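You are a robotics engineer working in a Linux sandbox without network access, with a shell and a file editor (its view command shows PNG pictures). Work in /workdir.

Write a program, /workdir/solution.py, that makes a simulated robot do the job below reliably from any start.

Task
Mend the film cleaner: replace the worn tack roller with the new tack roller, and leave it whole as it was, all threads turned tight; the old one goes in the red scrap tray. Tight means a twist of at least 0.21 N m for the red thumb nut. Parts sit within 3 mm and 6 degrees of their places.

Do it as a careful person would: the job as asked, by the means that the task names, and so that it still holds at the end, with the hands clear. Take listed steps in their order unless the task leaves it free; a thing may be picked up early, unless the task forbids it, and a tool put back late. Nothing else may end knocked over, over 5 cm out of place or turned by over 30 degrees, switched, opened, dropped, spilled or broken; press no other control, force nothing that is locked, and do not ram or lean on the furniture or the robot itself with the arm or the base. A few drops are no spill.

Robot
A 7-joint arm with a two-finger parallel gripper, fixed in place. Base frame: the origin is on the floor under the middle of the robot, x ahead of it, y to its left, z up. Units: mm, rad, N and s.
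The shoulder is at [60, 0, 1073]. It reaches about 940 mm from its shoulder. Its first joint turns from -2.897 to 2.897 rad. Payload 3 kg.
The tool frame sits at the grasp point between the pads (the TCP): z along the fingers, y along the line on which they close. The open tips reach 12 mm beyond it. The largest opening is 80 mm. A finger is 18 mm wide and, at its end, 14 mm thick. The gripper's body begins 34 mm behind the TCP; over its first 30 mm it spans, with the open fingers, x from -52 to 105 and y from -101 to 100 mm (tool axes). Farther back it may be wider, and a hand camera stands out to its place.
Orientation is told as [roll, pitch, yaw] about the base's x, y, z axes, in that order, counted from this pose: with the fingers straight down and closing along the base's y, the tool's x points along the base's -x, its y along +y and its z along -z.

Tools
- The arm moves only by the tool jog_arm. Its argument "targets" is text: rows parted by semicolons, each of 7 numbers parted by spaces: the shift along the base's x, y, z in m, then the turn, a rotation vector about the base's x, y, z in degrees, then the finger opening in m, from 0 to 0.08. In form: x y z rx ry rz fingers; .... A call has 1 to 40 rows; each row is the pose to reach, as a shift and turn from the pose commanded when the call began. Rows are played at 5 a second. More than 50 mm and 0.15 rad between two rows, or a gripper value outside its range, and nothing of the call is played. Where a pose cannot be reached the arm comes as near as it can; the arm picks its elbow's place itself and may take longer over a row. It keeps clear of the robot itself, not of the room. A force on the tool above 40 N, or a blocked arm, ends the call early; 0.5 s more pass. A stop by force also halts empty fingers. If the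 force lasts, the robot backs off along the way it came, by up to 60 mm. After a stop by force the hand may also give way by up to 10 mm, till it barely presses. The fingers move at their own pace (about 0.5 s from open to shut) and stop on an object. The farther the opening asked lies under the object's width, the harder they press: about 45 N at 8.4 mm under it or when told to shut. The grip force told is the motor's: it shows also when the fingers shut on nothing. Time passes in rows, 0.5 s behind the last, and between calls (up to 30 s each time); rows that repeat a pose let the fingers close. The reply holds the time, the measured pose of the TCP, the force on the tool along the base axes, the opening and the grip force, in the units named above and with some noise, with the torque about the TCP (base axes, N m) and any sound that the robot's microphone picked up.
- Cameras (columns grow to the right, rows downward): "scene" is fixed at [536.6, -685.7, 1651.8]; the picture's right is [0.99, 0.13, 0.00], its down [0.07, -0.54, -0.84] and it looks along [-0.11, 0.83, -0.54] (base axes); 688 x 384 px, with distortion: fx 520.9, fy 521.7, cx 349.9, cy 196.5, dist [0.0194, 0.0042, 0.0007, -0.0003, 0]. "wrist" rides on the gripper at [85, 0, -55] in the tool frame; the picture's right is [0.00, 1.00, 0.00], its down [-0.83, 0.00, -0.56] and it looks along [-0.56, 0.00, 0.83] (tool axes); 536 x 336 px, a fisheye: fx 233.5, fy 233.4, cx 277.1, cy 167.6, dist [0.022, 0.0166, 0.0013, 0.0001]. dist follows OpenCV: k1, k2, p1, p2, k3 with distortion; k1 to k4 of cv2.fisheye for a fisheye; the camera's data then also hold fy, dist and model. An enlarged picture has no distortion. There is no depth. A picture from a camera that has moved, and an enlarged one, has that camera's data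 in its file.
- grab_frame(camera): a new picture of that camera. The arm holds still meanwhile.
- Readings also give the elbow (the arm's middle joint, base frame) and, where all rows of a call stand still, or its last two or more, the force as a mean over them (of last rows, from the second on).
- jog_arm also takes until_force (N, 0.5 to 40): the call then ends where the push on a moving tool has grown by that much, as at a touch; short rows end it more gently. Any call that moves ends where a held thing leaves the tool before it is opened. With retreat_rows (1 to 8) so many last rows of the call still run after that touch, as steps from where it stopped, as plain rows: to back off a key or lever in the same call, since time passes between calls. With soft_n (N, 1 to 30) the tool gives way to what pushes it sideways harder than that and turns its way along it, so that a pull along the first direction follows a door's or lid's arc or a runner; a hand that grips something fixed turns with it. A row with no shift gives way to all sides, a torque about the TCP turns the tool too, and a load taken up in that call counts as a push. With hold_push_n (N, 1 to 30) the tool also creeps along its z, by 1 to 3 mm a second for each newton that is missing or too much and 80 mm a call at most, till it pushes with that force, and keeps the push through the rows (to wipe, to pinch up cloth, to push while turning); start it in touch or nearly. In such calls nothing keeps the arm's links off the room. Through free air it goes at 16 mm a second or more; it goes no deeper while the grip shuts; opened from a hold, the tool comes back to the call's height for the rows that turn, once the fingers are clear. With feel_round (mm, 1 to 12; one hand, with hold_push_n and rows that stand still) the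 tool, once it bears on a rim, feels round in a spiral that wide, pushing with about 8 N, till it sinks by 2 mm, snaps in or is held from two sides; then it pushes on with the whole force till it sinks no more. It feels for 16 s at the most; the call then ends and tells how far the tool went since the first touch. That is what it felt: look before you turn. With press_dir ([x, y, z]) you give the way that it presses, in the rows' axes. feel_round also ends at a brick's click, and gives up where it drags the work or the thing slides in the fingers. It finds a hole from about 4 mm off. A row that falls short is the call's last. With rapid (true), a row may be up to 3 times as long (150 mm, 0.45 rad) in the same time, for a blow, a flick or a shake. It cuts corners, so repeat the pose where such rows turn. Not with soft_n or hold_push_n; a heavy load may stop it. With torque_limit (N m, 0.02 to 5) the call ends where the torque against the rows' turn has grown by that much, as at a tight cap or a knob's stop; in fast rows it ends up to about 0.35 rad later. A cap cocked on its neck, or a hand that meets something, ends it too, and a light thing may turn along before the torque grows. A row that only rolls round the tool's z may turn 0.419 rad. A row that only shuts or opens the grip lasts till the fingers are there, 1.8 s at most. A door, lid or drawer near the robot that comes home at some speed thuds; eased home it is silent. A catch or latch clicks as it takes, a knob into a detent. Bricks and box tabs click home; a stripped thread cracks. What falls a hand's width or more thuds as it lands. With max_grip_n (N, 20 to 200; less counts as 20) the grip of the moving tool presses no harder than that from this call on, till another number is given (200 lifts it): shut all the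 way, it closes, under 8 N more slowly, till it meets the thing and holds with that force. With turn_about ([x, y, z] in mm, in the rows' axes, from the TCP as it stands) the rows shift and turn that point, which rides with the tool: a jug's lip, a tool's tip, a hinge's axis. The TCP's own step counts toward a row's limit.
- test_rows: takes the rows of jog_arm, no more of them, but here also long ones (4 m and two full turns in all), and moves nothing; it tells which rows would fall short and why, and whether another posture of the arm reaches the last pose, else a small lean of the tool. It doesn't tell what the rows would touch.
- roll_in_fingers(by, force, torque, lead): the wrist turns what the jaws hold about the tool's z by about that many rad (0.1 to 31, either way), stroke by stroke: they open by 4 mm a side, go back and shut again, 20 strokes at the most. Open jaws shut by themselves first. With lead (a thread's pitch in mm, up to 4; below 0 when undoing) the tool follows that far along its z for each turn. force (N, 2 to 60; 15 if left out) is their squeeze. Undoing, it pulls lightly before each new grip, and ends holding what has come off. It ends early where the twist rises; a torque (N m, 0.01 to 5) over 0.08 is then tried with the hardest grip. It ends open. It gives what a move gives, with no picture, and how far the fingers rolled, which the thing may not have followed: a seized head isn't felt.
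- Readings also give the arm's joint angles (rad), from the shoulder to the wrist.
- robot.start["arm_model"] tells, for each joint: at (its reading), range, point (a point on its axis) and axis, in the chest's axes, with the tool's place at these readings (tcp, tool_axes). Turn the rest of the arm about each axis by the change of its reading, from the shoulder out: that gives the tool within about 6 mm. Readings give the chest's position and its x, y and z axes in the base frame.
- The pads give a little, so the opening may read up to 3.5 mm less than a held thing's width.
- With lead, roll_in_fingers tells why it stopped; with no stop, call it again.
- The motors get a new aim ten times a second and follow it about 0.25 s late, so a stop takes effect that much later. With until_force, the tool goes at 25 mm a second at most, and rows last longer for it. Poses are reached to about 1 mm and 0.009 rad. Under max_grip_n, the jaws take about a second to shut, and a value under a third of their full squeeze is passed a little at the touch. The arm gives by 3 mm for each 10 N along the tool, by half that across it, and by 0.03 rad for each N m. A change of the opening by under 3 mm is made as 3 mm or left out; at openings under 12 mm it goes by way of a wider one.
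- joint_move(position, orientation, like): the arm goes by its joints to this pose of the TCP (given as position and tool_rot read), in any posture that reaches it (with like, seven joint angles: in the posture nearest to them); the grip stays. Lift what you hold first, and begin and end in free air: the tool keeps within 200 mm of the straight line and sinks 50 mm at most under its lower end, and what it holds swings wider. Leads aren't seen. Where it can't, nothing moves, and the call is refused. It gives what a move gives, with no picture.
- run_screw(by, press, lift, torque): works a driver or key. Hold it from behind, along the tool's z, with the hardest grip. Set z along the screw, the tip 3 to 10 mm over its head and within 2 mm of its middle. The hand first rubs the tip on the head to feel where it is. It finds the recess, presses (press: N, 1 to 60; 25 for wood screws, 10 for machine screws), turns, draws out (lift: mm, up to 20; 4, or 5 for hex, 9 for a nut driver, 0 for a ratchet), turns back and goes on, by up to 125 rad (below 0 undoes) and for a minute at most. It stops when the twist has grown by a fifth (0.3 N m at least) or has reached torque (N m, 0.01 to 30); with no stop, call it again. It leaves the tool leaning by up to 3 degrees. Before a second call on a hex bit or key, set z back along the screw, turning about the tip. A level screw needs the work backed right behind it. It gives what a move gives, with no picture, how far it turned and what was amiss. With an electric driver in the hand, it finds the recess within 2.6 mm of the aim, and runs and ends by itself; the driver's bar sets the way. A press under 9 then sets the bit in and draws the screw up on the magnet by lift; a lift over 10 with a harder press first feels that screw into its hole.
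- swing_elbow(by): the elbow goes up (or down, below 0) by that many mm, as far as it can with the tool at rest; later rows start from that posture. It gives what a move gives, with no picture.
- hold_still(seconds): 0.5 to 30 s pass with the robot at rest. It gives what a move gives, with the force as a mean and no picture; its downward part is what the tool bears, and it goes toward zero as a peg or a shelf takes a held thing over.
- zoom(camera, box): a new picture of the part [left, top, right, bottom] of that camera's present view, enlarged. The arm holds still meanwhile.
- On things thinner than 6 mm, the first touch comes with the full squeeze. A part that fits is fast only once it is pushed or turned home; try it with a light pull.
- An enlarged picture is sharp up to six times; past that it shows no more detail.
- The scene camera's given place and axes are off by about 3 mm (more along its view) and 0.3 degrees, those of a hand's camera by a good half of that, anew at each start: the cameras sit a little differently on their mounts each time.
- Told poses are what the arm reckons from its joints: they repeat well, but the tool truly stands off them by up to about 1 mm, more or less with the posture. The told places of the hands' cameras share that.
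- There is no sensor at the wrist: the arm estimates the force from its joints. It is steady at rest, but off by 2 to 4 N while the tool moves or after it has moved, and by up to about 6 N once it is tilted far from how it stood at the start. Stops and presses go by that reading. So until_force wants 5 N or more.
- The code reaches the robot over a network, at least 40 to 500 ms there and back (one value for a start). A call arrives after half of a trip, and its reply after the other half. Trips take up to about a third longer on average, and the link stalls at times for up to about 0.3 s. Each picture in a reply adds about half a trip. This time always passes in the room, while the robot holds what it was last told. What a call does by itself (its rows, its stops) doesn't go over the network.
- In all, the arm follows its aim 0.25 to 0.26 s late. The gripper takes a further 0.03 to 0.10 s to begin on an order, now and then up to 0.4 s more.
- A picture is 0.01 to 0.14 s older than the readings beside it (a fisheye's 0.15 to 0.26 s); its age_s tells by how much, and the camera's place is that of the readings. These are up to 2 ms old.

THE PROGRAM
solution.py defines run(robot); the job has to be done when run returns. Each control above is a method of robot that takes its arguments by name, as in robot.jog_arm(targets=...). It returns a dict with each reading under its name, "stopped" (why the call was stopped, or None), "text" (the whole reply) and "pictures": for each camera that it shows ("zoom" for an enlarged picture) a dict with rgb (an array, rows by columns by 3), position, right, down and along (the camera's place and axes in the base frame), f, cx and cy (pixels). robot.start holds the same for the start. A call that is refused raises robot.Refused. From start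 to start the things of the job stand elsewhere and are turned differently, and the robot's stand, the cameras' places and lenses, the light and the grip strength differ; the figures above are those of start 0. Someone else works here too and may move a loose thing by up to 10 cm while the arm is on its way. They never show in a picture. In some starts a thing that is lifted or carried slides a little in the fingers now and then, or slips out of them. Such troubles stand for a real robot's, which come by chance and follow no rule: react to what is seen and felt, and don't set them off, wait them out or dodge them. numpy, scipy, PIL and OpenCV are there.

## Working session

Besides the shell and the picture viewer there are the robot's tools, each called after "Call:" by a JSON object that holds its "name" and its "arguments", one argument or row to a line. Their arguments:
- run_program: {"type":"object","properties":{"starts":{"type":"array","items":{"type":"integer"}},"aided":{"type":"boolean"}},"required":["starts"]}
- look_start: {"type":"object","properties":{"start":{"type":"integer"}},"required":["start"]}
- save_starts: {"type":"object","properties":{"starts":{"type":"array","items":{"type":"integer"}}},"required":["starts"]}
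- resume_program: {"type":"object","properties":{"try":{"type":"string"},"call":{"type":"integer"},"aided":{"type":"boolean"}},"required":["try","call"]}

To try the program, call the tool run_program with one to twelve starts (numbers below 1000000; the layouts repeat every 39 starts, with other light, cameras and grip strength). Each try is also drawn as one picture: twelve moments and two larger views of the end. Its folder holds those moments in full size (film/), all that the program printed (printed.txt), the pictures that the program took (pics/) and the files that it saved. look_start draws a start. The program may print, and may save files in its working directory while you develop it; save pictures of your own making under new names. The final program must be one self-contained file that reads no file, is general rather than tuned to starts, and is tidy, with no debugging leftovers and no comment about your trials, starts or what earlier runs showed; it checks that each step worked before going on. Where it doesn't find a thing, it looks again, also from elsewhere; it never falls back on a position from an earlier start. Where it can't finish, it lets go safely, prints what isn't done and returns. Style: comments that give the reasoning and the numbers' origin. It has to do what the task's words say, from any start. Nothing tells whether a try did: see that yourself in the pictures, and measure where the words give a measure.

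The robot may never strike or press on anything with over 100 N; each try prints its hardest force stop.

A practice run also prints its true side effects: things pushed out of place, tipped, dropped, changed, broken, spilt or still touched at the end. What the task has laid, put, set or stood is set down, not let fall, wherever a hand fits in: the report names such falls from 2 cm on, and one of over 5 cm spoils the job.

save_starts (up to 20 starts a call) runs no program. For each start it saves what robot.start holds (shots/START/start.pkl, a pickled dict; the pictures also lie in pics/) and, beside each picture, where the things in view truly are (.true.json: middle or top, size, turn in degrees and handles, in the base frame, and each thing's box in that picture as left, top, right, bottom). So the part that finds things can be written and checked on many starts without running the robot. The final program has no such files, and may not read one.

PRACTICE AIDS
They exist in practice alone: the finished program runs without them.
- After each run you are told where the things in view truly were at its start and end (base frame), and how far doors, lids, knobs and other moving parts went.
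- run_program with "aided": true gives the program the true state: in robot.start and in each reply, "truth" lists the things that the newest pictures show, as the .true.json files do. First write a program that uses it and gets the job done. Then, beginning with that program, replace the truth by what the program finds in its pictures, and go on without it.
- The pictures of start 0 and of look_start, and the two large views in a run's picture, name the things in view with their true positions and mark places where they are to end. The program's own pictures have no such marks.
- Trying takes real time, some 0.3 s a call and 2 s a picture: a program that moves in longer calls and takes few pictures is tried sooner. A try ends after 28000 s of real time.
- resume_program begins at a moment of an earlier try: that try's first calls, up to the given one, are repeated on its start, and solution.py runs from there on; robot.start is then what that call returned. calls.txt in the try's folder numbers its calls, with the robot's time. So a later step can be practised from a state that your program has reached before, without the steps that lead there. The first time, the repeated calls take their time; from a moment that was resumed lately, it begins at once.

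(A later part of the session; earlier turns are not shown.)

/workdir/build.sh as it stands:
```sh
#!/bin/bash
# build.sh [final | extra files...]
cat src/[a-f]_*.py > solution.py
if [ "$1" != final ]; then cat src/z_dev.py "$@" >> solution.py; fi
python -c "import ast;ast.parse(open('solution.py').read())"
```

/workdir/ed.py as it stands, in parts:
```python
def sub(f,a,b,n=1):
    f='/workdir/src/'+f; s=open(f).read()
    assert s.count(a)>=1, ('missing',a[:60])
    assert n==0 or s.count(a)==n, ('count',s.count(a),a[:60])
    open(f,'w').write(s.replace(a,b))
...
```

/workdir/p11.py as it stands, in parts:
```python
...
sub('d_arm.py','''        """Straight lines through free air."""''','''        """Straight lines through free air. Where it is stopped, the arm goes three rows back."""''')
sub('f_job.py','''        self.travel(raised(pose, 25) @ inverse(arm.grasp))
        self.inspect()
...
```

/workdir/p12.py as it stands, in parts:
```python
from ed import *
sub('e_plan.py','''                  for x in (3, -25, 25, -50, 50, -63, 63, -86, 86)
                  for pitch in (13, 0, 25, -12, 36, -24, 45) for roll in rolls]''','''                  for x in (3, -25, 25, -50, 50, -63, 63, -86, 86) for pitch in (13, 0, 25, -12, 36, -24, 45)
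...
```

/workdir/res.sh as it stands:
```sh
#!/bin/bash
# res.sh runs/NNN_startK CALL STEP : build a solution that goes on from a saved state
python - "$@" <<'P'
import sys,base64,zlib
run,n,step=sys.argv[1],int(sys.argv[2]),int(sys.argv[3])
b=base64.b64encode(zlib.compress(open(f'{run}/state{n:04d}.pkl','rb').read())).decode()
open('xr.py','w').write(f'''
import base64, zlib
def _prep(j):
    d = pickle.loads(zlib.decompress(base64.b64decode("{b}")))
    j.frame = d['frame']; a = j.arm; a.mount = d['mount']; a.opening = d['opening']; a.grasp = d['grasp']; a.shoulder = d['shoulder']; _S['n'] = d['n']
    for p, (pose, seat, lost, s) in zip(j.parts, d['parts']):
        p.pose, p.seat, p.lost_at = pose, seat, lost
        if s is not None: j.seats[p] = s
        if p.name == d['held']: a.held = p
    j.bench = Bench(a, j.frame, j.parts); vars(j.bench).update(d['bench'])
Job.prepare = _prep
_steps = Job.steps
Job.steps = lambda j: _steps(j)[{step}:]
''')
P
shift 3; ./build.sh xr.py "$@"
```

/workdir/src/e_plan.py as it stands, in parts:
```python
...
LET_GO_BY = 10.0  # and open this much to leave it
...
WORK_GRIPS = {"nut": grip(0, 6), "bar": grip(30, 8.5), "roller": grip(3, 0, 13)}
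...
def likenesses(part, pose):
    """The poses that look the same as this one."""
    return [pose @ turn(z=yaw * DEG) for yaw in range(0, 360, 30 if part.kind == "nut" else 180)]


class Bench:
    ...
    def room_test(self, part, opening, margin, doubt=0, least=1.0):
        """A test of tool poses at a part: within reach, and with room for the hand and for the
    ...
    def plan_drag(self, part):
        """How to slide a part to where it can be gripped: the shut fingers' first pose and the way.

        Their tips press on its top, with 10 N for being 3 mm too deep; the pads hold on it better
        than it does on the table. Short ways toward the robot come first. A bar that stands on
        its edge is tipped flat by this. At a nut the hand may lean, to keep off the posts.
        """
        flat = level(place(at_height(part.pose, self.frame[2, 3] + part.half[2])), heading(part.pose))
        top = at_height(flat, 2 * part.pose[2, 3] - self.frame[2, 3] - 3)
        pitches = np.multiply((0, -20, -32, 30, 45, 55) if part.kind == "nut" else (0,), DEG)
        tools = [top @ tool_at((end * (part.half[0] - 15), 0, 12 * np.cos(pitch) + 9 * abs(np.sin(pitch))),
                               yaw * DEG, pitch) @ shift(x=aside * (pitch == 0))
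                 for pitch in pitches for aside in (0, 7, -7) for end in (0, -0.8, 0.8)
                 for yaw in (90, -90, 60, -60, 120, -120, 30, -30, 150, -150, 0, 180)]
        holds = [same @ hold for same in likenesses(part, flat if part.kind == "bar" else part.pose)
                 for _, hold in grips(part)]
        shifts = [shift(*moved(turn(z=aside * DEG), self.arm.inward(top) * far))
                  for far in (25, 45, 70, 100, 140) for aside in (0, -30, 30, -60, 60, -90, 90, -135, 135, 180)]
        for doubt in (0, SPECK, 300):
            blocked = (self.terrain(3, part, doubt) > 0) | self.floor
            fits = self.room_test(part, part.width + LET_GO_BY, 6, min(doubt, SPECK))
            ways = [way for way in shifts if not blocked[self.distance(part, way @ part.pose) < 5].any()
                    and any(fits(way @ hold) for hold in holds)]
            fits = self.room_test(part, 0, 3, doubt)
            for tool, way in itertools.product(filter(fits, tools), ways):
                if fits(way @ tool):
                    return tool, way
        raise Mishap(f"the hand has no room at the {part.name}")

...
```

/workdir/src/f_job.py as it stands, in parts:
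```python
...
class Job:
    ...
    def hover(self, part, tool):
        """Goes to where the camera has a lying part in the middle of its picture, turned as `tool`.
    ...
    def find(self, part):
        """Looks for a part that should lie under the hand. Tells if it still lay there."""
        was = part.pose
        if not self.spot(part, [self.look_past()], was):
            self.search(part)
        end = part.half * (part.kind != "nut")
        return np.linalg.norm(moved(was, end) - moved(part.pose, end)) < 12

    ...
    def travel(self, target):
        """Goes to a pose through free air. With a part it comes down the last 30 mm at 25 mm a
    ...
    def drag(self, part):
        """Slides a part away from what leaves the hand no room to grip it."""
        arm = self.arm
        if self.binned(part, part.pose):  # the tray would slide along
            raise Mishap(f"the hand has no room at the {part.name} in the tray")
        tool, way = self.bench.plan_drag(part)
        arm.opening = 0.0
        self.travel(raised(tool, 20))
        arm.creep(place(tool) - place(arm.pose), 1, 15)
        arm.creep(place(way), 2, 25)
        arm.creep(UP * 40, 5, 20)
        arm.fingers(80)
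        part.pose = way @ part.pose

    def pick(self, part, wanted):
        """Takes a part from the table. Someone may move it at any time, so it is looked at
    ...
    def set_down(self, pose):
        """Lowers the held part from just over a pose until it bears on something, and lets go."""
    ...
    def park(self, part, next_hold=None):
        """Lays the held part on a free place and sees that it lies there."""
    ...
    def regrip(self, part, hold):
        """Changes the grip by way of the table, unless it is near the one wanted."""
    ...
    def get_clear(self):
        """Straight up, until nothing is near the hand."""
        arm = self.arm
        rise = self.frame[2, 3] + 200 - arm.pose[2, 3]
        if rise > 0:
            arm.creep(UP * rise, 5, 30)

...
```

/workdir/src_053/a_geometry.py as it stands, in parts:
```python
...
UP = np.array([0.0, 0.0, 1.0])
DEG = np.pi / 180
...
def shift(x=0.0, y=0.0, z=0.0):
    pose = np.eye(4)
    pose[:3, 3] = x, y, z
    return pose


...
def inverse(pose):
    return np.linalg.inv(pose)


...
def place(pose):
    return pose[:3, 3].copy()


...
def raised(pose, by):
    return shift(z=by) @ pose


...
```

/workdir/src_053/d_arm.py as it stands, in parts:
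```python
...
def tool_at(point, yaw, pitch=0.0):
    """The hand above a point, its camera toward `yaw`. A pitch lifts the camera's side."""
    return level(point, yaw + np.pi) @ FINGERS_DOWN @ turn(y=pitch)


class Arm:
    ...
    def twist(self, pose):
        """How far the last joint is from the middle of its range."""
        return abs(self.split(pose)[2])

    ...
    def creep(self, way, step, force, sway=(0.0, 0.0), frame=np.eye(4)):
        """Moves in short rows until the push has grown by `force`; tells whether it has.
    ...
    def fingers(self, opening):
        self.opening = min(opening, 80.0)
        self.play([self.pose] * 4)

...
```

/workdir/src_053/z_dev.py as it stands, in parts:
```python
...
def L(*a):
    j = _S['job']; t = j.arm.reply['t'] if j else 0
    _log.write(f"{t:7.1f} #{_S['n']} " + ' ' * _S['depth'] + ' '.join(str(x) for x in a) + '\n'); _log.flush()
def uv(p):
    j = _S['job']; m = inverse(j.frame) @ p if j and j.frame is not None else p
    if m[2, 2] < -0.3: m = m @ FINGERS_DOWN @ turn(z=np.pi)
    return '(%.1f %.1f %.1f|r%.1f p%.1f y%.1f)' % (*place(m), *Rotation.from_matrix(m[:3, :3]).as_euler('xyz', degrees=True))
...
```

```bash
cd /workdir && cat ed.py && python - <<'P'
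from ed import *
sub('e_plan.py','''        pitches = np.multiply((0, -20, -32, 30, 45, 55) if part.kind == "nut" else (0,), DEG)
        tools = [top @ tool_at((end * (part.half[0] - 15), 0, 12 * np.cos(pitch) + 9 * abs(np.sin(pitch))),
                               yaw * DEG, pitch) @ shift(x=aside * (pitch == 0))
                 for pitch in pitches for aside in (0, 7, -7) for end in (0, -0.8, 0.8)
                 for yaw in (90, -90, 60, -60, 120, -120, 30, -30, 150, -150, 0, 180)]
''','''        yaws = np.multiply((90, -90, 60, -60, 120, -120, 30, -30, 150, -150, 0, 180), DEG)
        tools = [top @ tool_at((end * (part.half[0] - 15), 0, 12), yaw) @ shift(x=aside)
                 for aside in (0, 7, -7) for end in (0, -0.8, 0.8) for yaw in yaws]
        if part.kind == "nut":  # leaning, the hand keeps off the posts and presses with the tips' corners
            tools += [top @ tool_at((0, 0, 12 * np.cos(pitch) + 9 * abs(np.sin(pitch))), yaw, pitch)
                      for pitch in np.multiply((-20, -32, 30, 45, 55), DEG) for yaw in yaws]
''')
sub('e_plan.py',''' A bar that stands on
        its edge is tipped flat by this. At a nut the hand may lean, to keep off the posts.
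''',''' A bar that stands on
        its edge is tipped flat by this.
''')
P
sed -n 355,400p runs/057_start636/calls.txt; ls runs/057_start636/state* | tail -8; tail -20 runs/057_start636/printed.txt; cat src/z_dev.py
```

```text
def sub(f,a,b,n=1):
    f='/workdir/src/'+f; s=open(f).read()
    assert s.count(a)>=1, ('missing',a[:60])
    assert n==0 or s.count(a)==n, ('count',s.count(a),a[:60])
    open(f,'w').write(s.replace(a,b))
def between(f,a,b,new):
    f='/workdir/src/'+f; s=open(f).read()
    assert s.count(a)==1,('count',s.count(a),a)
    i=s.index(a); j=s.index(b,i+len(a)) if b else len(s)
    open(f,'w').write(s[:i]+new+s[j:])
355 1191.4 s jog_arm
356 1192.7 s jog_arm
357 1194.0 s hold_still
358 1194.2 s grab_frame
359 1195.9 s jog_arm
360 1197.0 s jog_arm
361 1198.1 s jog_arm
362 1199.2 s jog_arm
363 1200.4 s jog_arm
364 1201.5 s jog_arm
365 1202.7 s jog_arm
366 1203.9 s jog_arm
367 1205.0 s jog_arm
368 1209.7 s jog_arm
369 1216.2 s jog_arm
370 1217.4 s hold_still
371 1217.7 s grab_frame
372 1219.5 s jog_arm
373 1222.0 s jog_arm
374 1226.9 s jog_arm
375 1228.2 s hold_still
376 1228.5 s grab_frame
377 1234.5 s jog_arm
378 1235.8 s hold_still
379 1236.0 s grab_frame
380 1239.3 s jog_arm
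381 1240.5 s hold_still
382 1240.7 s grab_frame
383 1242.0 s jog_arm
384 1245.8 s jog_arm
385 1247.5 s jog_arm
386 1249.6 s jog_arm
387 1253.4 s jog_arm
388 1254.9 s jog_arm
389 1259.0 s jog_arm
390 1260.3 s hold_still
391 1260.5 s grab_frame
392 1262.8 s jog_arm
393 1264.0 s hold_still
394 1264.2 s grab_frame
395 1266.7 s jog_arm
396 1267.9 s hold_still
397 1268.2 s grab_frame
398 1270.9 s jog_arm
399 1272.1 s hold_still
400 1272.4 s grab_frame
runs/057_start636/state0056.pkl
runs/057_start636/state0115.pkl
runs/057_start636/state0139.pkl
runs/057_start636/state0166.pkl
runs/057_start636/state0192.pkl
runs/057_start636/state0259.pkl
runs/057_start636/state0302.pkl
runs/057_start636/state0364.pkl
Done: take off the right thumb nut.
Done: take off the bridge bar.
Done: take off the white adhesive roll.
Done: lay the worn tack roller in the tray.
Done: put in the new tack roller.
Done: put in the white adhesive roll.
Done: put in the bridge bar.
Trying again: the left thumb nut is not in the fingers.
Trying again: the hand has no room at the left thumb nut.
Trying again: the hand has no room at the left thumb nut.
Trying again: the hand has no room at the left thumb nut.
Trying again: the hand has no room at the left thumb nut.
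Trying again: the hand has no room at the left thumb nut.
Trying again: the hand has no room at the left thumb nut.
Trying again: the hand has no room at the left thumb nut.
Stopped: the left thumb nut could not be brought to its place. Not done: tighten the left thumb nut; tighten the right thumb nut.


# ---- dev wrapper
import pickle, time, traceback, os
np.set_printoptions(precision=2, suppress=True, linewidth=200)
_log = open('log.txt', 'a'); _S = dict(n=0, pic=0, job=None, truth={}, depth=0)
def L(*a):
    j = _S['job']; t = j.arm.reply['t'] if j else 0
    _log.write(f"{t:7.1f} #{_S['n']} " + ' ' * _S['depth'] + ' '.join(str(x) for x in a) + '\n'); _log.flush()
def uv(p):
    j = _S['job']; m = inverse(j.frame) @ p if j and j.frame is not None else p
    if m[2, 2] < -0.3: m = m @ FINGERS_DOWN @ turn(z=np.pi)
    return '(%.1f %.1f %.1f|r%.1f p%.1f y%.1f)' % (*place(m), *Rotation.from_matrix(m[:3, :3]).as_euler('xyz', degrees=True))
class Spy:
    def __init__(s, robot): s.robot = robot; s.start = robot.start; s.Refused = robot.Refused
    def __getattr__(s, name):
        def call(**k):
            _S['n'] += 1; r = getattr(s.robot, name)(**k)
            for t in r.get('truth') or []:
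                if 'centre' in t and (t['name'].split()[0] in ('new', 'worn', 'white', 'yellow', 'red')):
                    _S['truth'].setdefault(_S['n'], []).append(t)
            extra = [l for l in r['text'].split('\n') if any(w in l for w in ('sound', 'heard', 'out of reach', 'thud'))]
            if r.get('stopped') or extra or name in ('roll_in_fingers', 'swing_elbow', 'joint_move'):
                L('>', name, {a: b for a, b in k.items() if a != 'targets'}, (r.get('stopped') or '').replace('the force on the tool changed by as much as was asked','FORCE')[:60].split(';')[0], extra, r.get('force'), r.get('finger_gap'), r.get('fingers rolled', ''), 'z', r.get('position', [0] * 3)[2], 'j3,7', r.get('joint angles', [0] * 7)[2::4], r['joint angles'] if name == 'joint_move' else '', r['text'].split('\n')[0][:100] if name == 'swing_elbow' else '', r.get('t'))
            return r
        return call
def tr(part):
    j = _S['job']; T = _S['truth'].get(max(_S['truth'], default=0), []); key = dict(left='red th', right='red th', bridge='yellow', scrap='red sc').get(part.name.split()[0], part.name.split()[0])
    return ['T(%.0f %.0f %.0f y%.0f t%s)' % (*moved(inverse(j.frame), t['centre']), t['yaw'] - heading(j.frame) / DEG, t.get('tilt')) for t in T if t['name'].startswith(key)] or ''
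def wrap(cls, name, after=None):
    f = getattr(cls, name)
    def g(self, *a, **k):
        if not after: L(name, *[x.name if isinstance(x, Part) else uv(x) if isinstance(x, np.ndarray) and x.shape == (4, 4) else '' for x in a])
        _S['depth'] += 1
        try: r = f(self, *a, **k)
        except Mishap as e: L('!!', name, e); raise
        finally: _S['depth'] -= 1
        if after: L(name, *after(self, r, *a))
        return r
    setattr(cls, name, g)
for n in 'drag pick lift_out park set_down unscrew screw_on tighten scrap put_in line_up search recover get_clear'.split(): wrap(Job, n)
wrap(Job, 'spot', lambda j, r, p, *a: (p.name, r, r and uv(p.pose), _S.get('share'), 'n', _S.pop('fits', 0), tr(p)))
wrap(Job, 'seated', lambda j, r, p, *a: (p.name, r, uv(_S['pose']), _S['share'], tr(p)))
wrap(Job, 'on_machine', lambda j, r, p, *a: (p.name, r is not None and uv(r), _S['share'], 'n', _S.pop('fits', 0), tr(p)))
wrap(Job, 'in_tray', lambda j, r, p, *a: (p.name, r, uv(_S['pose']), _S['share'], tr(p)))
wrap(Job, 'inspect', lambda j, r, *a: (uv(j.arm.pose @ j.arm.grasp), _S['share'], 'n', _S.pop('fits', 0), 'hold', np.round(place(inverse(j.arm.grasp)), 1), 'tool', uv(j.arm.pose), tr(j.arm.held)))
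wrap(Job, 'close_on', lambda j, r, p, *a: (p.name, j.arm.gap, j.arm.reply['grip_force'], uv(j.arm.pose)))
wrap(Job, 'slide_in', lambda j, r, *a: (r,)); wrap(Job, 'slip_over', lambda j, r, *a: (r,))
wrap(Job, 'measure_machine', lambda j, r: (place(j.frame), heading(j.frame) / DEG, _S['share'], place(j.arm.mount @ inverse(MOUNT)), tr(j.bar)))
wrap(Arm, 'settle', lambda a, r, t, *x: (uv(a.pose), 'want', uv(t), 'j3', a.reply['joint angles'][2]))
wrap(Bench, 'plan_pick', lambda b, r, *a: (uv(r[0] @ r[1]), r[2]) if r else (r,)); wrap(Bench, 'plan_drag', lambda b, r, *a: (uv(r[0]), place(r[1])))
wrap(Bench, 'plan_scrapping', lambda b, r, *a: (uv(r[0]), uv(r[0] @ r[1])))
wrap(Bench, 'route', lambda b, r, *a: (len(r), '%.0f' % (min(r[0][2, 3], r[-2][2, 3]) - b.frame[2, 3]), uv(r[-1])))
_fit = fit
def fit(*a, **k):
    r = _fit(*a, **k); _S['share'] = (round(float(r[1]), 2), round(float(r[2]), 2)); _S['pose'] = r[0]; _S['fits'] = _S.get('fits', 0) + 1; return r
_look = Arm.look
def look(self):
    v = _look(self); j = _S['job']; n = _S['n']
    pickle.dump(dict(picture=v.picture, pose=v.pose, screens=v.screens, tool=self.pose, frame=j.frame, grasp=self.grasp, held=self.held and self.held.name), open(f'v{n:04d}.pkl', 'wb'))
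    return v
Arm.look = look
def dump(j):
    d = dict(frame=j.frame, mount=j.arm.mount, opening=j.arm.opening, held=j.arm.held and j.arm.held.name, grasp=j.arm.grasp, n=_S['n'], shoulder=j.arm.shoulder,
             parts=[(p.pose, p.seat, p.lost_at, j.seats.get(p)) for p in j.parts], bench={k: v for k, v in vars(j.bench).items() if k in ('clutter', 'open_table', 'floor', 'failures')})
    pickle.dump(d, open(f"state{_S['n']:04d}.pkl", 'wb'))
_bring = Job.bring
def bring(self, part, put):
    dump(self); L('=====', part.name); return _bring(self, part, put)
Job.bring = bring
_init = Job.__init__
def init(self, robot):
    _init(self, robot); _S['job'] = self
Job.__init__ = init
_run = run
def run(robot):
    t0 = time.time()
    try: _run(Spy(robot))
    finally: L('end; real', int(time.time() - t0), 'cpu', int(time.process_time()))
```

```bash
cd /workdir && cat > t_lost0.py <<'P'

_prep0 = Job.prepare
def _prep1(j):
    _prep0(j); n = j.nuts[0]; n.seat = None; n.lost_at = j.frame @ shift(-132, -11, 170); j.arm.opening = 0; j.arm.held = None
Job.prepare = _prep1
P
grep -n "not in the fingers" -B6 -A14 runs/057_start636/log.txt | tail -40; ./res.sh runs/057_start636 364 8 t_lost0.py; echo ok
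```

```text
186- 1235.8 #367  route 3 60 (-253.3 -75.5 59.5|r0.0 p0.0 y1.5)
187- 1242.0 #371  settle (-253.9 -75.5 43.1|r-0.2 p0.2 y1.8) want (-254.3 -75.7 44.3|r0.0 p0.0 y2.1) j3 0.265
188- 1247.5 #373  close_on left thumb nut 29.1 44.5 (-255.2 -75.1 14.8|r-0.2 p0.2 y1.8)
189- 1249.6 #374 screw_on left thumb nut
190- 1249.6 #374  route 3 181 (-112.8 0.4 162.0|r-0.2 p0.2 y-26.0)
191- 1249.6 #375  > jog_arm {} stopped in row 15: the held thing left the tool ['heard: thud'] [0.8, 0.6, -1.5] 0.0  z 919.7 j3,7 [0.227, -0.744]   1253.4
192: 1253.4 #375  !! screw_on the left thumb nut is not in the fingers
193- 1253.4 #375 get_clear
194- 1254.9 #376 recover left thumb nut
195- 1254.9 #376   route 3 190 (-112.0 -35.0 190.0|r0.0 p0.0 y-90.0)
196- 1260.3 #379   route 3 190 (-112.0 30.0 190.0|r0.0 p0.0 y-90.0)
197- 1264.0 #382  on_machine left thumb nut False (0.11, 0.11) n 5 
198- 1264.0 #382  route 3 180 (-132.3 -10.9 175.0|r0.0 p-20.0 y-90.3)
199- 1267.9 #385  spot left thumb nut True (-158.7 -26.0 8.5|r0.0 p0.0 y3.2) (1.0, 1.0) n 3 
200- 1267.9 #385 pick left thumb nut (64.9 -679.9 -733.2|r0.0 p0.0 y45.0)
201- 1267.9 #385  plan_pick None
202- 1267.9 #385  route 3 180 (-158.7 -26.0 175.0|r0.0 p-20.0 y-90.2)
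203- 1272.1 #388  spot left thumb nut True (-158.5 -26.2 8.5|r0.0 p0.0 y-1.6) (1.0, 1.0) n 3 
204- 1272.1 #388  plan_pick None
205- 1272.1 #388  drag left thumb nut
206- 1272.1 #388    !! plan_drag the hand has no room at the left thumb nut
ok
```

Call:
{"name": "resume_program", "arguments": {
  "try": "057_start636",
  "call": 388
}}

```text
start 636: the program ran to its end; ended at 2684 s after 261 calls; force stops 0; side effects: fc nut on the floor; picture: runs/058_start636/film.png
truly, at the start (base frame, mm): new tack roller middle [268.0, 789.0, 758.0], turned 10.0 degrees; white adhesive roll middle [435.0, 527.0, 837.0], turned -45.0 degrees; yellow bridge bar middle [435.0, 527.0, 862.0], turned -45.0 degrees; red thumb nut middle [356.0, 606.0, 877.0], turned -45.0 degrees; red thumb nut middle [514.0, 448.0, 877.0], turned -45.0 degrees; worn tack roller middle [435.0, 527.0, 801.0], turned -45.0 degrees; red scrap tray top [661.0, 343.0, 744.0], turned -45.0 degrees
truly, at the end (base frame, mm): 
Trying again: the left thumb nut is nowhere to be seen.
Trying again: the left thumb nut is nowhere to be seen.
Trying again: the arm met something on its way.
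Trying again: the left thumb nut is nowhere to be seen.
Trying again: the left thumb nut is nowhere to be seen.
Trying again: the left thumb nut is nowhere to be seen.
Trying again: the left thumb nut is nowhere to be seen.
Trying again: the left thumb nut is nowhere to be seen.
Stopped: the left thumb nut could not be brought to its place. Not done: tighten the left thumb nut; tighten the right thumb nut.
```

```bash
cd /workdir && head -60 runs/058_start636/log.txt; sed -n 385,430p runs/058_start636/calls.txt | tr '\n' ';'
```

```text
 1257.3 #364 ===== left thumb nut
 1257.3 #364 recover left thumb nut
 1257.3 #364   route 3 190 (-112.0 -35.0 190.0|r0.0 p0.0 y-90.0)
 1262.6 #367   route 3 190 (-112.0 30.0 190.0|r0.0 p0.0 y-90.0)
 1266.5 #370  on_machine left thumb nut False (0.22, 0.22) n 4 
 1266.5 #370  route 3 180 (-132.0 -11.0 175.0|r0.0 p-20.0 y-90.1)
 1270.4 #373  spot left thumb nut False False (0.36, 0.36) n 260 
 1270.4 #373  search left thumb nut
 1270.4 #373   route 3 181 (0.0 -40.0 330.0|r0.0 p-15.0 y-90.0)
 1293.5 #376   spot left thumb nut False False (0.43, 0.43) n 208 
 1293.5 #376   route 3 329 (-260.0 -40.0 330.0|r0.0 p-15.0 y-90.0)
 1314.9 #379   spot left thumb nut False False (0.33, 0.33) n 208 
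 1314.9 #379   route 5 330 (260.0 -40.0 330.0|r0.0 p-15.0 y-90.0)
 1340.0 #382   spot left thumb nut False False (0.53, 0.53) n 208 
 1340.0 #382   route 5 330 (130.0 -160.0 330.0|r0.0 p-15.0 y-90.0)
 1362.0 #385   spot left thumb nut False False (0.29, 0.29) n 208 
 1362.0 #385   route 3 330 (-130.0 -160.0 330.0|r0.0 p-15.0 y-90.0)
 1384.2 #388   spot left thumb nut False False (0.31, 0.31) n 208 
 1384.2 #388   route 5 330 (-299.8 -54.8 330.0|r0.0 p-15.0 y-90.0)
 1408.4 #391   spot left thumb nut False False (0.44, 0.44) n 208 
 1408.4 #391   route 3 330 (380.0 0.0 330.0|r0.0 p-15.0 y-90.0)
 1435.6 #394   spot left thumb nut False False (0.4, 0.4) n 208 
 1435.6 #394   route 3 175 (291.1 30.6 175.0|r0.0 p-20.0 y-89.9)
 1457.7 #397   spot scrap tray True (290.7 29.5 13.9|r-0.0 p0.2 y-0.3) (0.98, 0.98) n 1 
 1459.5 #399   spot left thumb nut False False (0.21, 0.21) n 312 
 1459.5 #399   !! search the left thumb nut is nowhere to be seen
 1459.5 #399  !! recover the left thumb nut is nowhere to be seen
 1459.5 #399 get_clear
 1482.8 #400 pick left thumb nut (64.9 -679.9 -733.2|r0.0 p0.0 y45.0)
 1482.8 #400  plan_pick None
 1482.8 #400  route 3 180 (-132.0 -11.0 175.0|r0.0 p-20.0 y-90.1)
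 1490.5 #403  spot left thumb nut False False (0.12, 0.12) n 208 
 1490.5 #403  search left thumb nut
 1490.5 #403   route 3 180 (0.0 -40.0 330.0|r0.0 p-15.0 y-90.0)
 1510.0 #406   spot left thumb nut False False (0.35, 0.35) n 208 
 1510.0 #406   route 3 330 (-260.0 -40.0 330.0|r0.0 p-15.0 y-90.0)
 1531.3 #409   spot left thumb nut False False (0.43, 0.43) n 208 
 1531.3 #409   route 5 329 (260.0 -40.0 330.0|r0.0 p-15.0 y-90.0)
 1557.7 #412   spot left thumb nut False False (0.28, 0.28) n 208 
 1557.7 #412   route 5 330 (130.0 -160.0 330.0|r0.0 p-15.0 y-90.0)
 1580.8 #415   spot left thumb nut False False (0.31, 0.31) n 208 
 1580.8 #415   route 3 330 (-130.0 -160.0 330.0|r0.0 p-15.0 y-90.0)
 1603.0 #418   spot left thumb nut False False (0.25, 0.25) n 208 
 1603.0 #418   route 3 330 (-299.8 -54.8 330.0|r0.0 p-15.0 y-90.0)
 1624.0 #421   spot left thumb nut False False (0.4, 0.4) n 208 
 1624.0 #421   route 3 330 (380.0 0.0 330.0|r0.0 p-15.0 y-90.0)
 1650.8 #424   spot left thumb nut False False (0.42, 0.42) n 208 
 1650.8 #424   route 3 175 (290.7 29.5 175.0|r0.0 p-20.0 y-90.0)
 1673.5 #427   spot scrap tray True (290.7 29.2 13.8|r-0.3 p-0.1 y-0.3) (0.98, 0.98) n 1 
 1675.4 #429   spot left thumb nut False False (0.1, 0.1) n 312 
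 1675.4 #429   !! search the left thumb nut is nowhere to be seen
 1675.4 #429  !! pick the left thumb nut is nowhere to be seen
 1675.4 #429 get_clear
 1699.8 #430 pick left thumb nut (64.9 -679.9 -733.2|r0.0 p0.0 y45.0)
 1699.8 #430  plan_pick None
 1699.8 #430  route 3 180 (-132.0 -11.0 175.0|r0.0 p-20.0 y-90.2)
 1707.6 #433  spot left thumb nut False False (0.21, 0.21) n 208 
 1707.6 #433  search left thumb nut
 1707.6 #433   route 3 180 (0.0 -40.0 330.0|r0.0 p-15.0 y-90.0)
 1728.1 #436   spot left thumb nut False False (0.56, 0.56) n 208 
385 1249.2 s jog_arm;386 1251.3 s jog_arm;387 1255.7 s jog_arm;388 1257.3 s jog_arm;389 1261.3 s jog_arm;390 1262.6 s hold_still;391 1262.8 s grab_frame;392 1265.1 s jog_arm;393 1266.5 s hold_still;394 1266.7 s grab_frame;395 1269.1 s jog_arm;396 1270.4 s hold_still;397 1270.6 s grab_frame;398 1292.3 s jog_arm;399 1293.5 s hold_still;400 1293.8 s grab_frame;401 1313.6 s jog_arm;402 1314.9 s hold_still;403 1315.1 s grab_frame;404 1338.7 s jog_arm;405 1340.0 s hold_still;406 1340.2 s grab_frame;407 1360.7 s jog_arm;408 1362.0 s hold_still;409 1362.2 s grab_frame;410 1382.9 s jog_arm;411 1384.2 s hold_still;412 1384.4 s grab_frame;413 1407.2 s jog_arm;414 1408.4 s hold_still;415 1408.6 s grab_frame;416 1434.3 s jog_arm;417 1435.6 s hold_still;418 1435.8 s grab_frame;419 1456.5 s jog_arm;420 1457.7 s hold_still;421 1457.9 s grab_frame;422 1459.5 s hold_still;423 1459.7 s grab_frame;424 1482.8 s jog_arm;425 1489.3 s jog_arm;426 1490.5 s hold_still;427 1490.8 s grab_frame;428 1508.8 s jog_arm;429 1510.0 s hold_still;430 1510.2 s grab_frame;
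```

View /workdir/runs/058_start636/film.png

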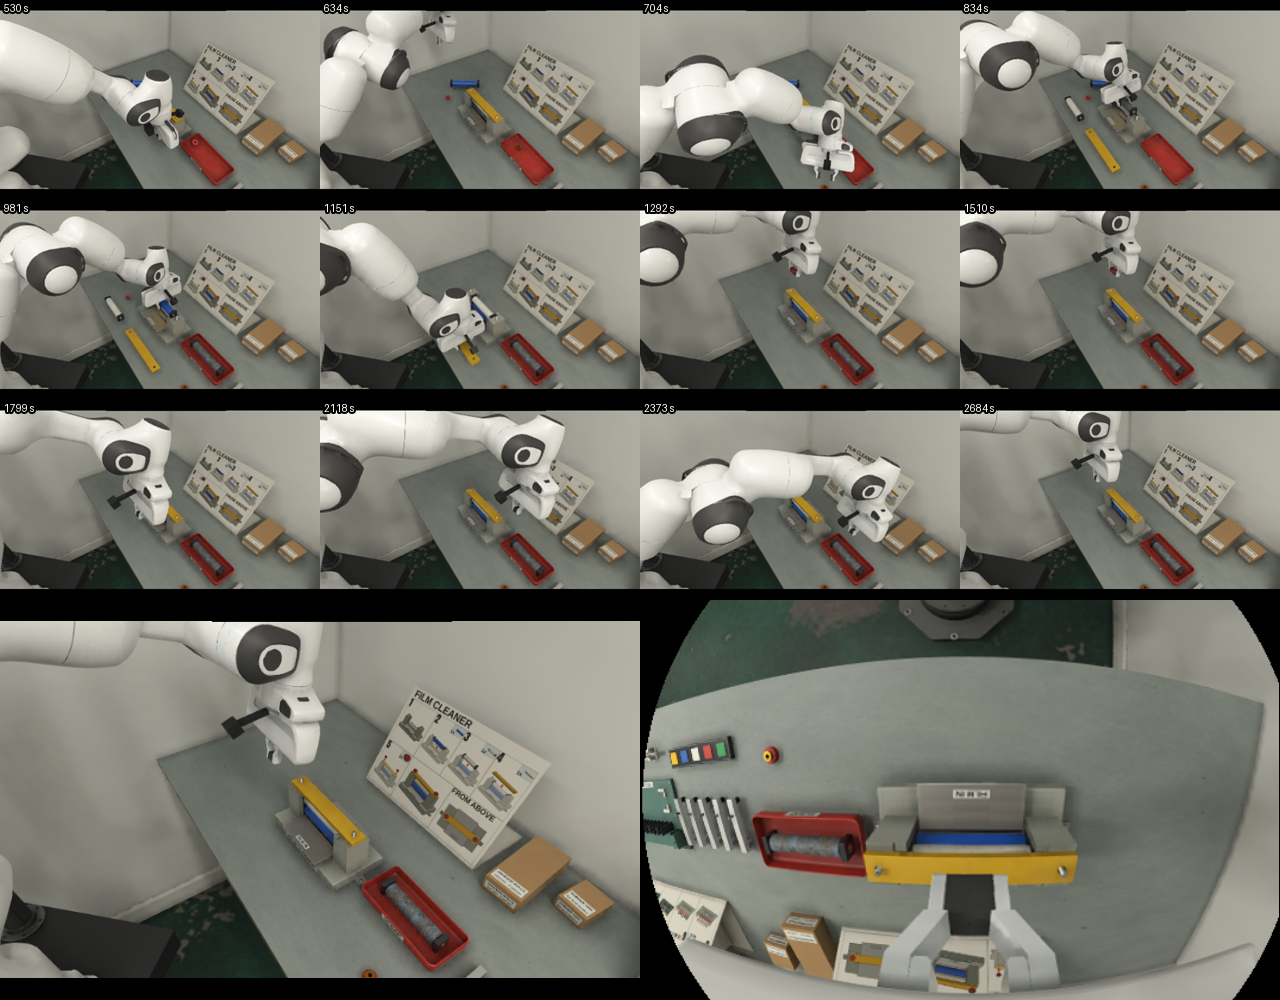

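```bash
cd /workdir && grep -n "met something" -B6 runs/058_start636/log.txt | head -30; ls runs/054_start637/state*; grep "=====" runs/054_start637/log.txt; grep -n "spot left" runs/054_start637/log.txt | head; cat r4.py
```

```text
62- 1751.9 #439   spot left thumb nut False False (0.61, 0.61) n 208 
63- 1751.9 #439   route 5 329 (260.0 -40.0 330.0|r0.0 p-15.0 y-90.0)
64- 1779.1 #442   spot left thumb nut False False (0.25, 0.25) n 208 
65- 1779.1 #442   route 5 330 (130.0 -160.0 330.0|r0.0 p-15.0 y-90.0)
66- 1779.1 #443   > jog_arm {} stopped in row 12: the held thing left the tool ['heard: thud, thud, thud, thud'] [2.2, -0.2, -0.4] 0.0  z 1069.5 j3,7 [0.028, -0.129]   1799.2
67- 1799.2 #444   > jog_arm {}  ['heard: thud, thud, thud'] [-1.2, 0.3, -1.4] 0.0  z 1069.2 j3,7 [-0.003, -0.185]   1800.8
68: 1800.8 #444   !! search the arm met something on its way
69: 1800.8 #444  !! pick the arm met something on its way
runs/054_start637/state0037.pkl
runs/054_start637/state0062.pkl
runs/054_start637/state0084.pkl
runs/054_start637/state0101.pkl
runs/054_start637/state0118.pkl
runs/054_start637/state0143.pkl
runs/054_start637/state0202.pkl
runs/054_start637/state0243.pkl
runs/054_start637/state0286.pkl
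runs/054_start637/state0327.pkl
   69.1 #37 ===== left thumb nut
  306.2 #62 ===== right thumb nut
  535.8 #84 ===== bridge bar
  576.4 #101 ===== white adhesive roll
  619.2 #118 ===== worn tack roller
  676.9 #143 ===== new tack roller
  811.2 #202 ===== white adhesive roll
  900.4 #243 ===== bridge bar
  982.4 #286 ===== left thumb nut
 1219.5 #327 ===== right thumb nut
20:  306.2 #62  spot left thumb nut True (-104.7 -165.7 8.5|r0.0 p0.0 y-1.8) (1.0, 1.0) n 3 
170:  988.9 #289  spot left thumb nut True (-103.9 -165.5 8.5|r0.0 p0.0 y2.1) (1.0, 1.0) n 4 
from lib import *
import time
j=fromstate('runs/057_start636',364); b=j.bench; nut=j.nuts[0]; j.nuts[1].pose=None
lean=float(sys.argv[1])*DEG
T=b.terrain(0,nut); ct={}
_t=Bench.terrain
def terr(self,margin,but=None,doubt=0):
    if (margin,doubt) not in ct: ct[margin,doubt]=_t(self,margin,but,doubt)
    return ct[margin,doubt]
Bench.terrain=terr
_g=grips; cg={}
def grips(part,rolls=None):
    if 'g' not in cg: cg['g']=_g(part)
    return cg['g']
import lib; lib.grips=grips
us=range(-200,201,8) if len(sys.argv)<3 else range(*map(int,sys.argv[2:5]))
for v in range(80,-81,-8):
    row=''
    for u in us:
        d=min(box_distance(np.array([u,v]),lo[:2],hi[:2]) for lo,hi in MACHINE_BOXES)
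        dt=box_distance(place(inverse(j.tray.pose)@j.frame@shift(u,v,0))[:2],-j.tray.half[:2]+3,j.tray.half[:2]-3)
        if d<14 or dt<14: row+='#' if min(d,dt)<0 else ' '; continue
        if d>45: row+='.'; continue
        nut.pose=j.frame@shift(u,v,0)@nut_on_table(lean)
        pl=b.plan_pick(nut,WORK_GRIPS['nut'])
        if pl: row+='p'
        else:
            try: t,w=b.plan_drag(nut); row+='dlmnoq'[int(np.arccos(-t[2,2])/DEG/10+.3)]
            except Mishap: row+='X'
    print('%5d'%v,row,flush=True)
```

```bash
cd /workdir && ./build.sh && (timeout 500 python r4.py 0 -200 -120 8 > r4a.txt & timeout 500 python r4.py 0 120 200 8 > r4b.txt; wait); paste r4a.txt r4b.txt
```

```text
   80 ...pppp   	   80     pd  ##
   72 ...pppp ##	   72 ### pm  ##
   64 ...pppp ##	   64 ### pn  ##
   56 ...pppp ##	   56 ### pn  ##
   48 ...poXX ##	   48 ### XX  ##
   40 ..pdoqX ##	   40 ### XX  ##
   32 .ppnoqX ##	   32 ### XX  ##
   24 .ppmm   ##	   24 ###     ##
   16 .ppo    ##	   16 ###     ##
    8 pppp  ####	    8 #####   ##
    0 pppp  ####	    0 #####   ##
   -8 pppp  ####	   -8 #####   ##
  -16 .ppp    ##	  -16 ###     ##
  -24 .pppm   ##	  -24 ###       
  -32 .pppmnq ##	  -32 ### XnX   
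  -40 ..ppmnq ##	  -40 ### Xnmdd.
  -48 ...pmmq ##	  -48 ### Xmmd..
  -56 ...pppp ##	  -56 ### pmmd..
  -64 ...pppp ##	  -64 ### pddp..
  -72 ...pppp ##	  -72 ### pppp..
  -80 ...pppp   	  -80     pppp..
```

```bash
cd /workdir && cat > t_drag.py <<'P'

def _steps2(j):
    def test(nut):
        arm, b = j.arm, j.bench
        for u, v in ((-160, -30), (-152, -36), (-160, 36), (-145, -42), (160, -48), (160, -38)):
            L('@@@@ target', u, v)
            if arm.held is not nut: j.pick(nut, WORK_GRIPS['nut'])
            j.regrip(nut, WORK_GRIPS['nut'])
            target = j.frame @ shift(u, v, 8.5); nut.pose = target; arm.held = None
            try: tool, way = b.plan_drag(nut)
            except Mishap: arm.held = nut; continue
            arm.held = nut
            fits = b.room_test(nut, nut.width + LET_GO_BY, 3)
            ok = [p for p in likenesses(nut, way @ target) if fits(p @ inverse(arm.grasp))]
            if not ok:
                L('@@@@ cannot lay'); continue
            pose = min(ok, key=lambda p: arm.twist(p @ inverse(arm.grasp)))
            j.travel(raised(pose, 25) @ inverse(arm.grasp)); j.set_down(pose)
            arm.opening = 0.0
            j.travel(raised(way @ tool, 20))
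            arm.creep(place(way @ tool) - place(arm.pose), 1, 15)
            arm.creep(-place(way), 2, 25)
            arm.creep(UP * 40, 5, 20)
            arm.fingers(80); nut.pose = target
            j.hover(nut, arm.pose); j.find(nut)
            L('@@@@ pushed in', uv(nut.pose))
            try: j.pick(nut, WORK_GRIPS['nut']); L('@@@@ got it')
            except Mishap as e: L('@@@@ failed', e); j.get_clear()
        j.park(nut)
    return [('drag test', j.nuts[0], test)]
Job.steps = _steps2
P
./res.sh runs/054_start637 62 1 t_drag.py
```

```text
(no output)
```

Call:
{"name": "resume_program", "arguments": {
  "try": "054_start637",
  "call": 62
}}

```text
start 637: the program crashed; ended at 564 s after 90 calls; force stops 0; side effects: none; picture: runs/059_start637/film.png
truly, at the start (base frame, mm): new tack roller middle [177.0, 604.0, 758.0], turned -40.0 degrees; white adhesive roll middle [470.0, 491.0, 837.0], turned -45.0 degrees; yellow bridge bar middle [470.0, 491.0, 862.0], turned -45.0 degrees; red thumb nut middle [391.0, 571.0, 877.0], turned -45.0 degrees; red thumb nut middle [549.0, 412.0, 877.0], turned -45.0 degrees; worn tack roller middle [470.0, 491.0, 801.0], turned -45.0 degrees; red scrap tray top [697.0, 308.0, 744.0], turned -45.0 degrees; leaflet middle [568.0, 749.0, 873.0], turned -45.0 degrees
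truly, at the end (base frame, mm): new tack roller middle [177.0, 604.0, 758.0], turned -40.0 degrees; yellow bridge bar middle [470.0, 491.0, 862.0], turned -45.0 degrees; red thumb nut middle [557.0, 352.0, 749.0], turned 46.0 degrees; red scrap tray top [697.0, 308.0, 744.0], turned -45.0 degrees; red scrap tray middle [697.0, 308.0, 755.0], turned -45.0 degrees; test lever middle [799.0, 169.0, 759.0], turned -44.0 degrees; test lever middle [834.0, 134.0, 759.0], turned -47.0 degrees; test lever middle [869.0, 98.0, 759.0], turned -44.0 degrees
Traceback (most recent call last):
  File "solution.py", line 1871, in run
    try: _run(Spy(robot))
         ~~~~^^^^^^^^^^^^
  File "solution.py", line 1789, in run
    job.bring(*steps[0][1:])
    ~~~~~~~~~^^^^^^^^^^^^^^^
  File "solution.py", line 1862, in bring
    dump(self); L('=====', part.name); return _bring(self, part, put)
                                              ~~~~~~^^^^^^^^^^^^^^^^^
  File "solution.py", line 1749, in bring
    return put(part)
  File "solution.py", line 1914, in test
    j.park(nut)
    ~~~~~~^^^^^
  File "solution.py", line 1828, in g
    try: r = f(self, *a, **k)
             ~^^^^^^^^^^^^^^^
  File "solution.py", line 1449, in park
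    self.inspect()
    ~~~~~~~~~~~~^^
  File "solution.py", line 1828, in g
    try: r = f(self, *a, **k)
             ~^^^^^^^^^^^^^^^
  File "solution.py", line 1303, in inspect
    if part.kind == "nut":
       ^^^^^^^^^
AttributeError: 'NoneType' object has no attribute 'kind'
```

```bash
cd /workdir && grep -v "route\|settle" runs/059_start637/log.txt | cut -c1-190
```

```text
  306.5 #62 ===== left thumb nut
  306.5 #62 pick left thumb nut (15.0 -679.8 -733.8|r0.0 p0.0 y45.0)
  306.5 #62  plan_pick (-104.7 -165.7 14.5|r0.0 p0.0 y-31.8) 51.2
  315.8 #65  spot left thumb nut True (-103.6 -165.5 8.5|r0.0 p0.0 y2.3) (1.0, 1.0) n 3 
  315.8 #65  plan_pick (-103.6 -165.5 14.5|r0.0 p0.0 y-27.7) 51.2
  328.1 #71  close_on left thumb nut 29.0 43.5 (-104.3 -166.3 13.8|r0.4 p0.2 y-27.8)
  330.2 #72 @@@@ target -160 -30
  330.2 #72 plan_drag (-160.0 -30.0 28.3|r0.0 p-55.0 y30.0) [-8.43 23.53  0.  ]
  330.2 #72 @@@@ cannot lay
  330.2 #72 @@@@ target -152 -36
  330.2 #72  !! plan_drag the hand has no room at the left thumb nut
  330.2 #72 @@@@ target -160 36
  330.2 #72 plan_drag (-160.0 36.0 28.3|r0.0 p-55.0 y30.0) [-22.26  11.38   0.  ]
  330.2 #72 @@@@ cannot lay
  330.2 #72 @@@@ target -145 -42
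  330.2 #72  !! plan_drag the hand has no room at the left thumb nut
  330.2 #72 @@@@ target 160 -48
  330.2 #72 plan_drag (160.0 -48.0 28.4|r0.0 p20.0 y-90.0) [-18.92 -40.83   0.  ]
  353.0 #74 set_down (175.5 -90.3 8.5|r0.0 p0.0 y-60.0)
  354.8 #76  > jog_arm {'until_force': 7} stopped in row 14: FORCE [] [0.1, 2.3, 2.9] 29.0  z 753.6 j3,7 [0.161, -0.555]   358.5
  386.2 #86 spot left thumb nut True (161.3 -48.0 8.5|r0.0 p0.0 y1.0) (1.0, 1.0) n 4 
  386.2 #86 @@@@ pushed in (161.3 -48.0 8.5|r0.0 p0.0 y1.0)
  386.2 #86 pick left thumb nut (15.0 -679.8 -733.8|r0.0 p0.0 y45.0)
  386.2 #86  plan_pick None
  390.3 #89  spot left thumb nut True (161.2 -48.1 8.5|r0.0 p0.0 y1.0) (1.0, 1.0) n 3 
  390.3 #89  plan_pick None
  390.3 #89  drag left thumb nut
  390.3 #89   plan_drag (161.2 -48.1 28.4|r0.0 p20.0 y-89.0) [-18.99 -40.79   0.  ]
  397.7 #91   > jog_arm {'until_force': 15} stopped in row 21: FORCE [] [2.1, 1.4, 2.0] 0.0  z 771.8 j3,7 [0.145, -0.229]   403.0
  412.8 #94  plan_pick (176.6 -90.4 14.5|r0.0 p0.0 y-59.0) 51.2
  418.9 #97  spot left thumb nut True (161.3 -46.6 8.5|r0.0 p0.0 y-1.1) (1.0, 1.0) n 3 
  418.9 #97  plan_pick None
  423.4 #100  spot left thumb nut True (161.0 -46.8 8.5|r0.0 p0.0 y-0.8) (1.0, 1.0) n 3 
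  423.4 #100  plan_pick None
  423.4 #100  drag left thumb nut
  423.4 #100   plan_drag (161.0 -46.8 28.4|r0.0 p20.0 y-90.8) [-18.97 -40.81   0.  ]
  446.1 #105  plan_pick (176.5 -89.0 14.5|r0.0 p0.0 y-60.8) 51.2
  452.2 #108  spot left thumb nut True (161.6 -45.4 8.5|r0.0 p0.0 y0.1) (1.0, 1.0) n 3 
  452.2 #108  plan_pick None
  456.7 #111  spot left thumb nut True (161.7 -46.0 8.5|r0.0 p0.0 y-1.7) (1.0, 1.0) n 3 
  456.7 #111  plan_pick None
  456.7 #111  drag left thumb nut
  456.7 #111   plan_drag (161.7 -46.0 28.9|r0.0 p32.0 y-61.7) [-19.   -40.79   0.  ]
  478.6 #116  plan_pick (177.1 -88.3 14.5|r0.0 p0.0 y-61.7) 51.2
  478.6 #117  > swing_elbow {'by': 100}  ['out of reach, approached as far as the arm can: row 1'] [0.2, 2.6, 0.1] 80.0  z 809.1 j3,7 [0.161, -2.129]  t: 481.5 481.5
  486.7 #120  spot left thumb nut True (175.9 -87.4 8.5|r0.0 p0.0 y-1.4) (1.0, 1.0) n 3 
  486.7 #120  plan_pick (175.9 -87.4 14.5|r0.0 p0.0 y-61.4) 51.2
  504.4 #130  close_on left thumb nut 29.2 43.8 (175.0 -88.4 15.0|r-0.1 p-0.2 y-62.3)
  506.5 #131 @@@@ got it
  506.5 #131 @@@@ target 160 -38
  506.5 #131 plan_drag (160.0 -38.0 28.9|r-0.0 p32.0 y-60.0) [  4.16 -44.81   0.  ]
  513.2 #133 set_down (194.6 -66.8 8.5|r0.0 p0.0 y-60.0)
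  515.0 #135  > jog_arm {'until_force': 7} stopped in row 16: FORCE [] [1.8, 2.0, 1.2] 29.2  z 754.4 j3,7 [-0.211, -0.953]   518.9
  546.6 #145 spot left thumb nut True (160.6 -37.6 8.5|r0.0 p0.0 y-1.7) (1.0, 1.0) n 4 
  546.6 #145 @@@@ pushed in (160.6 -37.6 8.5|r0.0 p0.0 y-1.7)
  546.6 #145 pick left thumb nut (15.0 -679.8 -733.8|r0.0 p0.0 y45.0)
  546.6 #145  plan_pick None
  550.7 #148  spot left thumb nut True (160.9 -37.6 8.5|r0.0 p0.0 y-1.1) (1.0, 1.0) n 3 
  550.7 #148  plan_pick None
  550.7 #148  drag left thumb nut
  550.7 #148    !! plan_drag the hand has no room at the left thumb nut
  550.7 #148   !! drag the hand has no room at the left thumb nut
  550.7 #148  !! pick the hand has no room at the left thumb nut
  550.7 #148 @@@@ failed the hand has no room at the left thumb nut
  550.7 #148 get_clear
  557.6 #149 park left thumb nut
  563.2 #152 end; real 169 cpu 35
```

```bash
cd /workdir && python - <<'P'
from ed import *
sub('e_plan.py','''        if part.kind == "nut":  # leaning, the hand keeps off the posts and presses with the tips' corners
            tools += [top @ tool_at((0, 0, 12 * np.cos(pitch) + 9 * abs(np.sin(pitch))), yaw, pitch)
                      for pitch in np.multiply((-20, -32, 30, 45, 55), DEG) for yaw in yaws]
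''','''        if part.kind == "nut":  # leaning, the hand keeps off the posts and presses with the tips' corners
            tools += [top @ tool_at((0, 0, 0), yaw, pitch * DEG) @ shift(np.copysign(9, pitch), 0, -12)
                      for pitch in (-20, -32, 30, 45, 55) for yaw in yaws]
''')
sub('f_job.py','''        arm.creep(place(tool) - place(arm.pose), 1, 15)
        arm.creep(place(way), 2, 25)''','''        arm.creep(place(tool) - place(arm.pose), 1, 22)
        arm.creep(place(way), 2, 25)''')
s=open('t_drag.py').read()
s=s.replace("arm.creep(place(way @ tool) - place(arm.pose), 1, 15)","arm.creep(place(way @ tool) - place(arm.pose), 1, 22)").replace("        j.park(nut)\n","        if arm.held: j.park(nut)\n")
s=s.replace("(160, -48), (160, -38)","(160, -48), (160, -42)")
open('t_drag.py','w').write(s)
P
./res.sh runs/054_start637 286 8 t_drag.py
```

```text
(no output)
```

Call:
{"name": "resume_program", "arguments": {
  "try": "054_start637",
  "call": 286
}}

```text
start 637: the program ran to its end; ended at 1245 s after 91 calls; force stops 1, the hardest at 42 N; side effects: none; picture: runs/060_start637/film.png
truly, at the start (base frame, mm): new tack roller middle [177.0, 604.0, 758.0], turned -40.0 degrees; white adhesive roll middle [470.0, 491.0, 837.0], turned -45.0 degrees; yellow bridge bar middle [470.0, 491.0, 862.0], turned -45.0 degrees; red thumb nut middle [391.0, 571.0, 877.0], turned -45.0 degrees; red thumb nut middle [549.0, 412.0, 877.0], turned -45.0 degrees; worn tack roller middle [470.0, 491.0, 801.0], turned -45.0 degrees; red scrap tray top [697.0, 308.0, 744.0], turned -45.0 degrees; leaflet middle [568.0, 749.0, 873.0], turned -45.0 degrees
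truly, at the end (base frame, mm): new tack roller middle [470.0, 492.0, 801.0], turned -45.0 degrees; white adhesive roll middle [471.0, 491.0, 837.0], turned -45.0 degrees; yellow bridge bar middle [469.0, 491.0, 862.0], turned -45.0 degrees; red thumb nut middle [587.0, 205.0, 749.0], turned 54.0 degrees; red thumb nut middle [502.0, 268.0, 749.0], turned 90.0 degrees; worn tack roller middle [697.0, 308.0, 762.0], turned -45.0 degrees; red scrap tray top [697.0, 308.0, 744.0], turned -45.0 degrees
Done: drag test.
```

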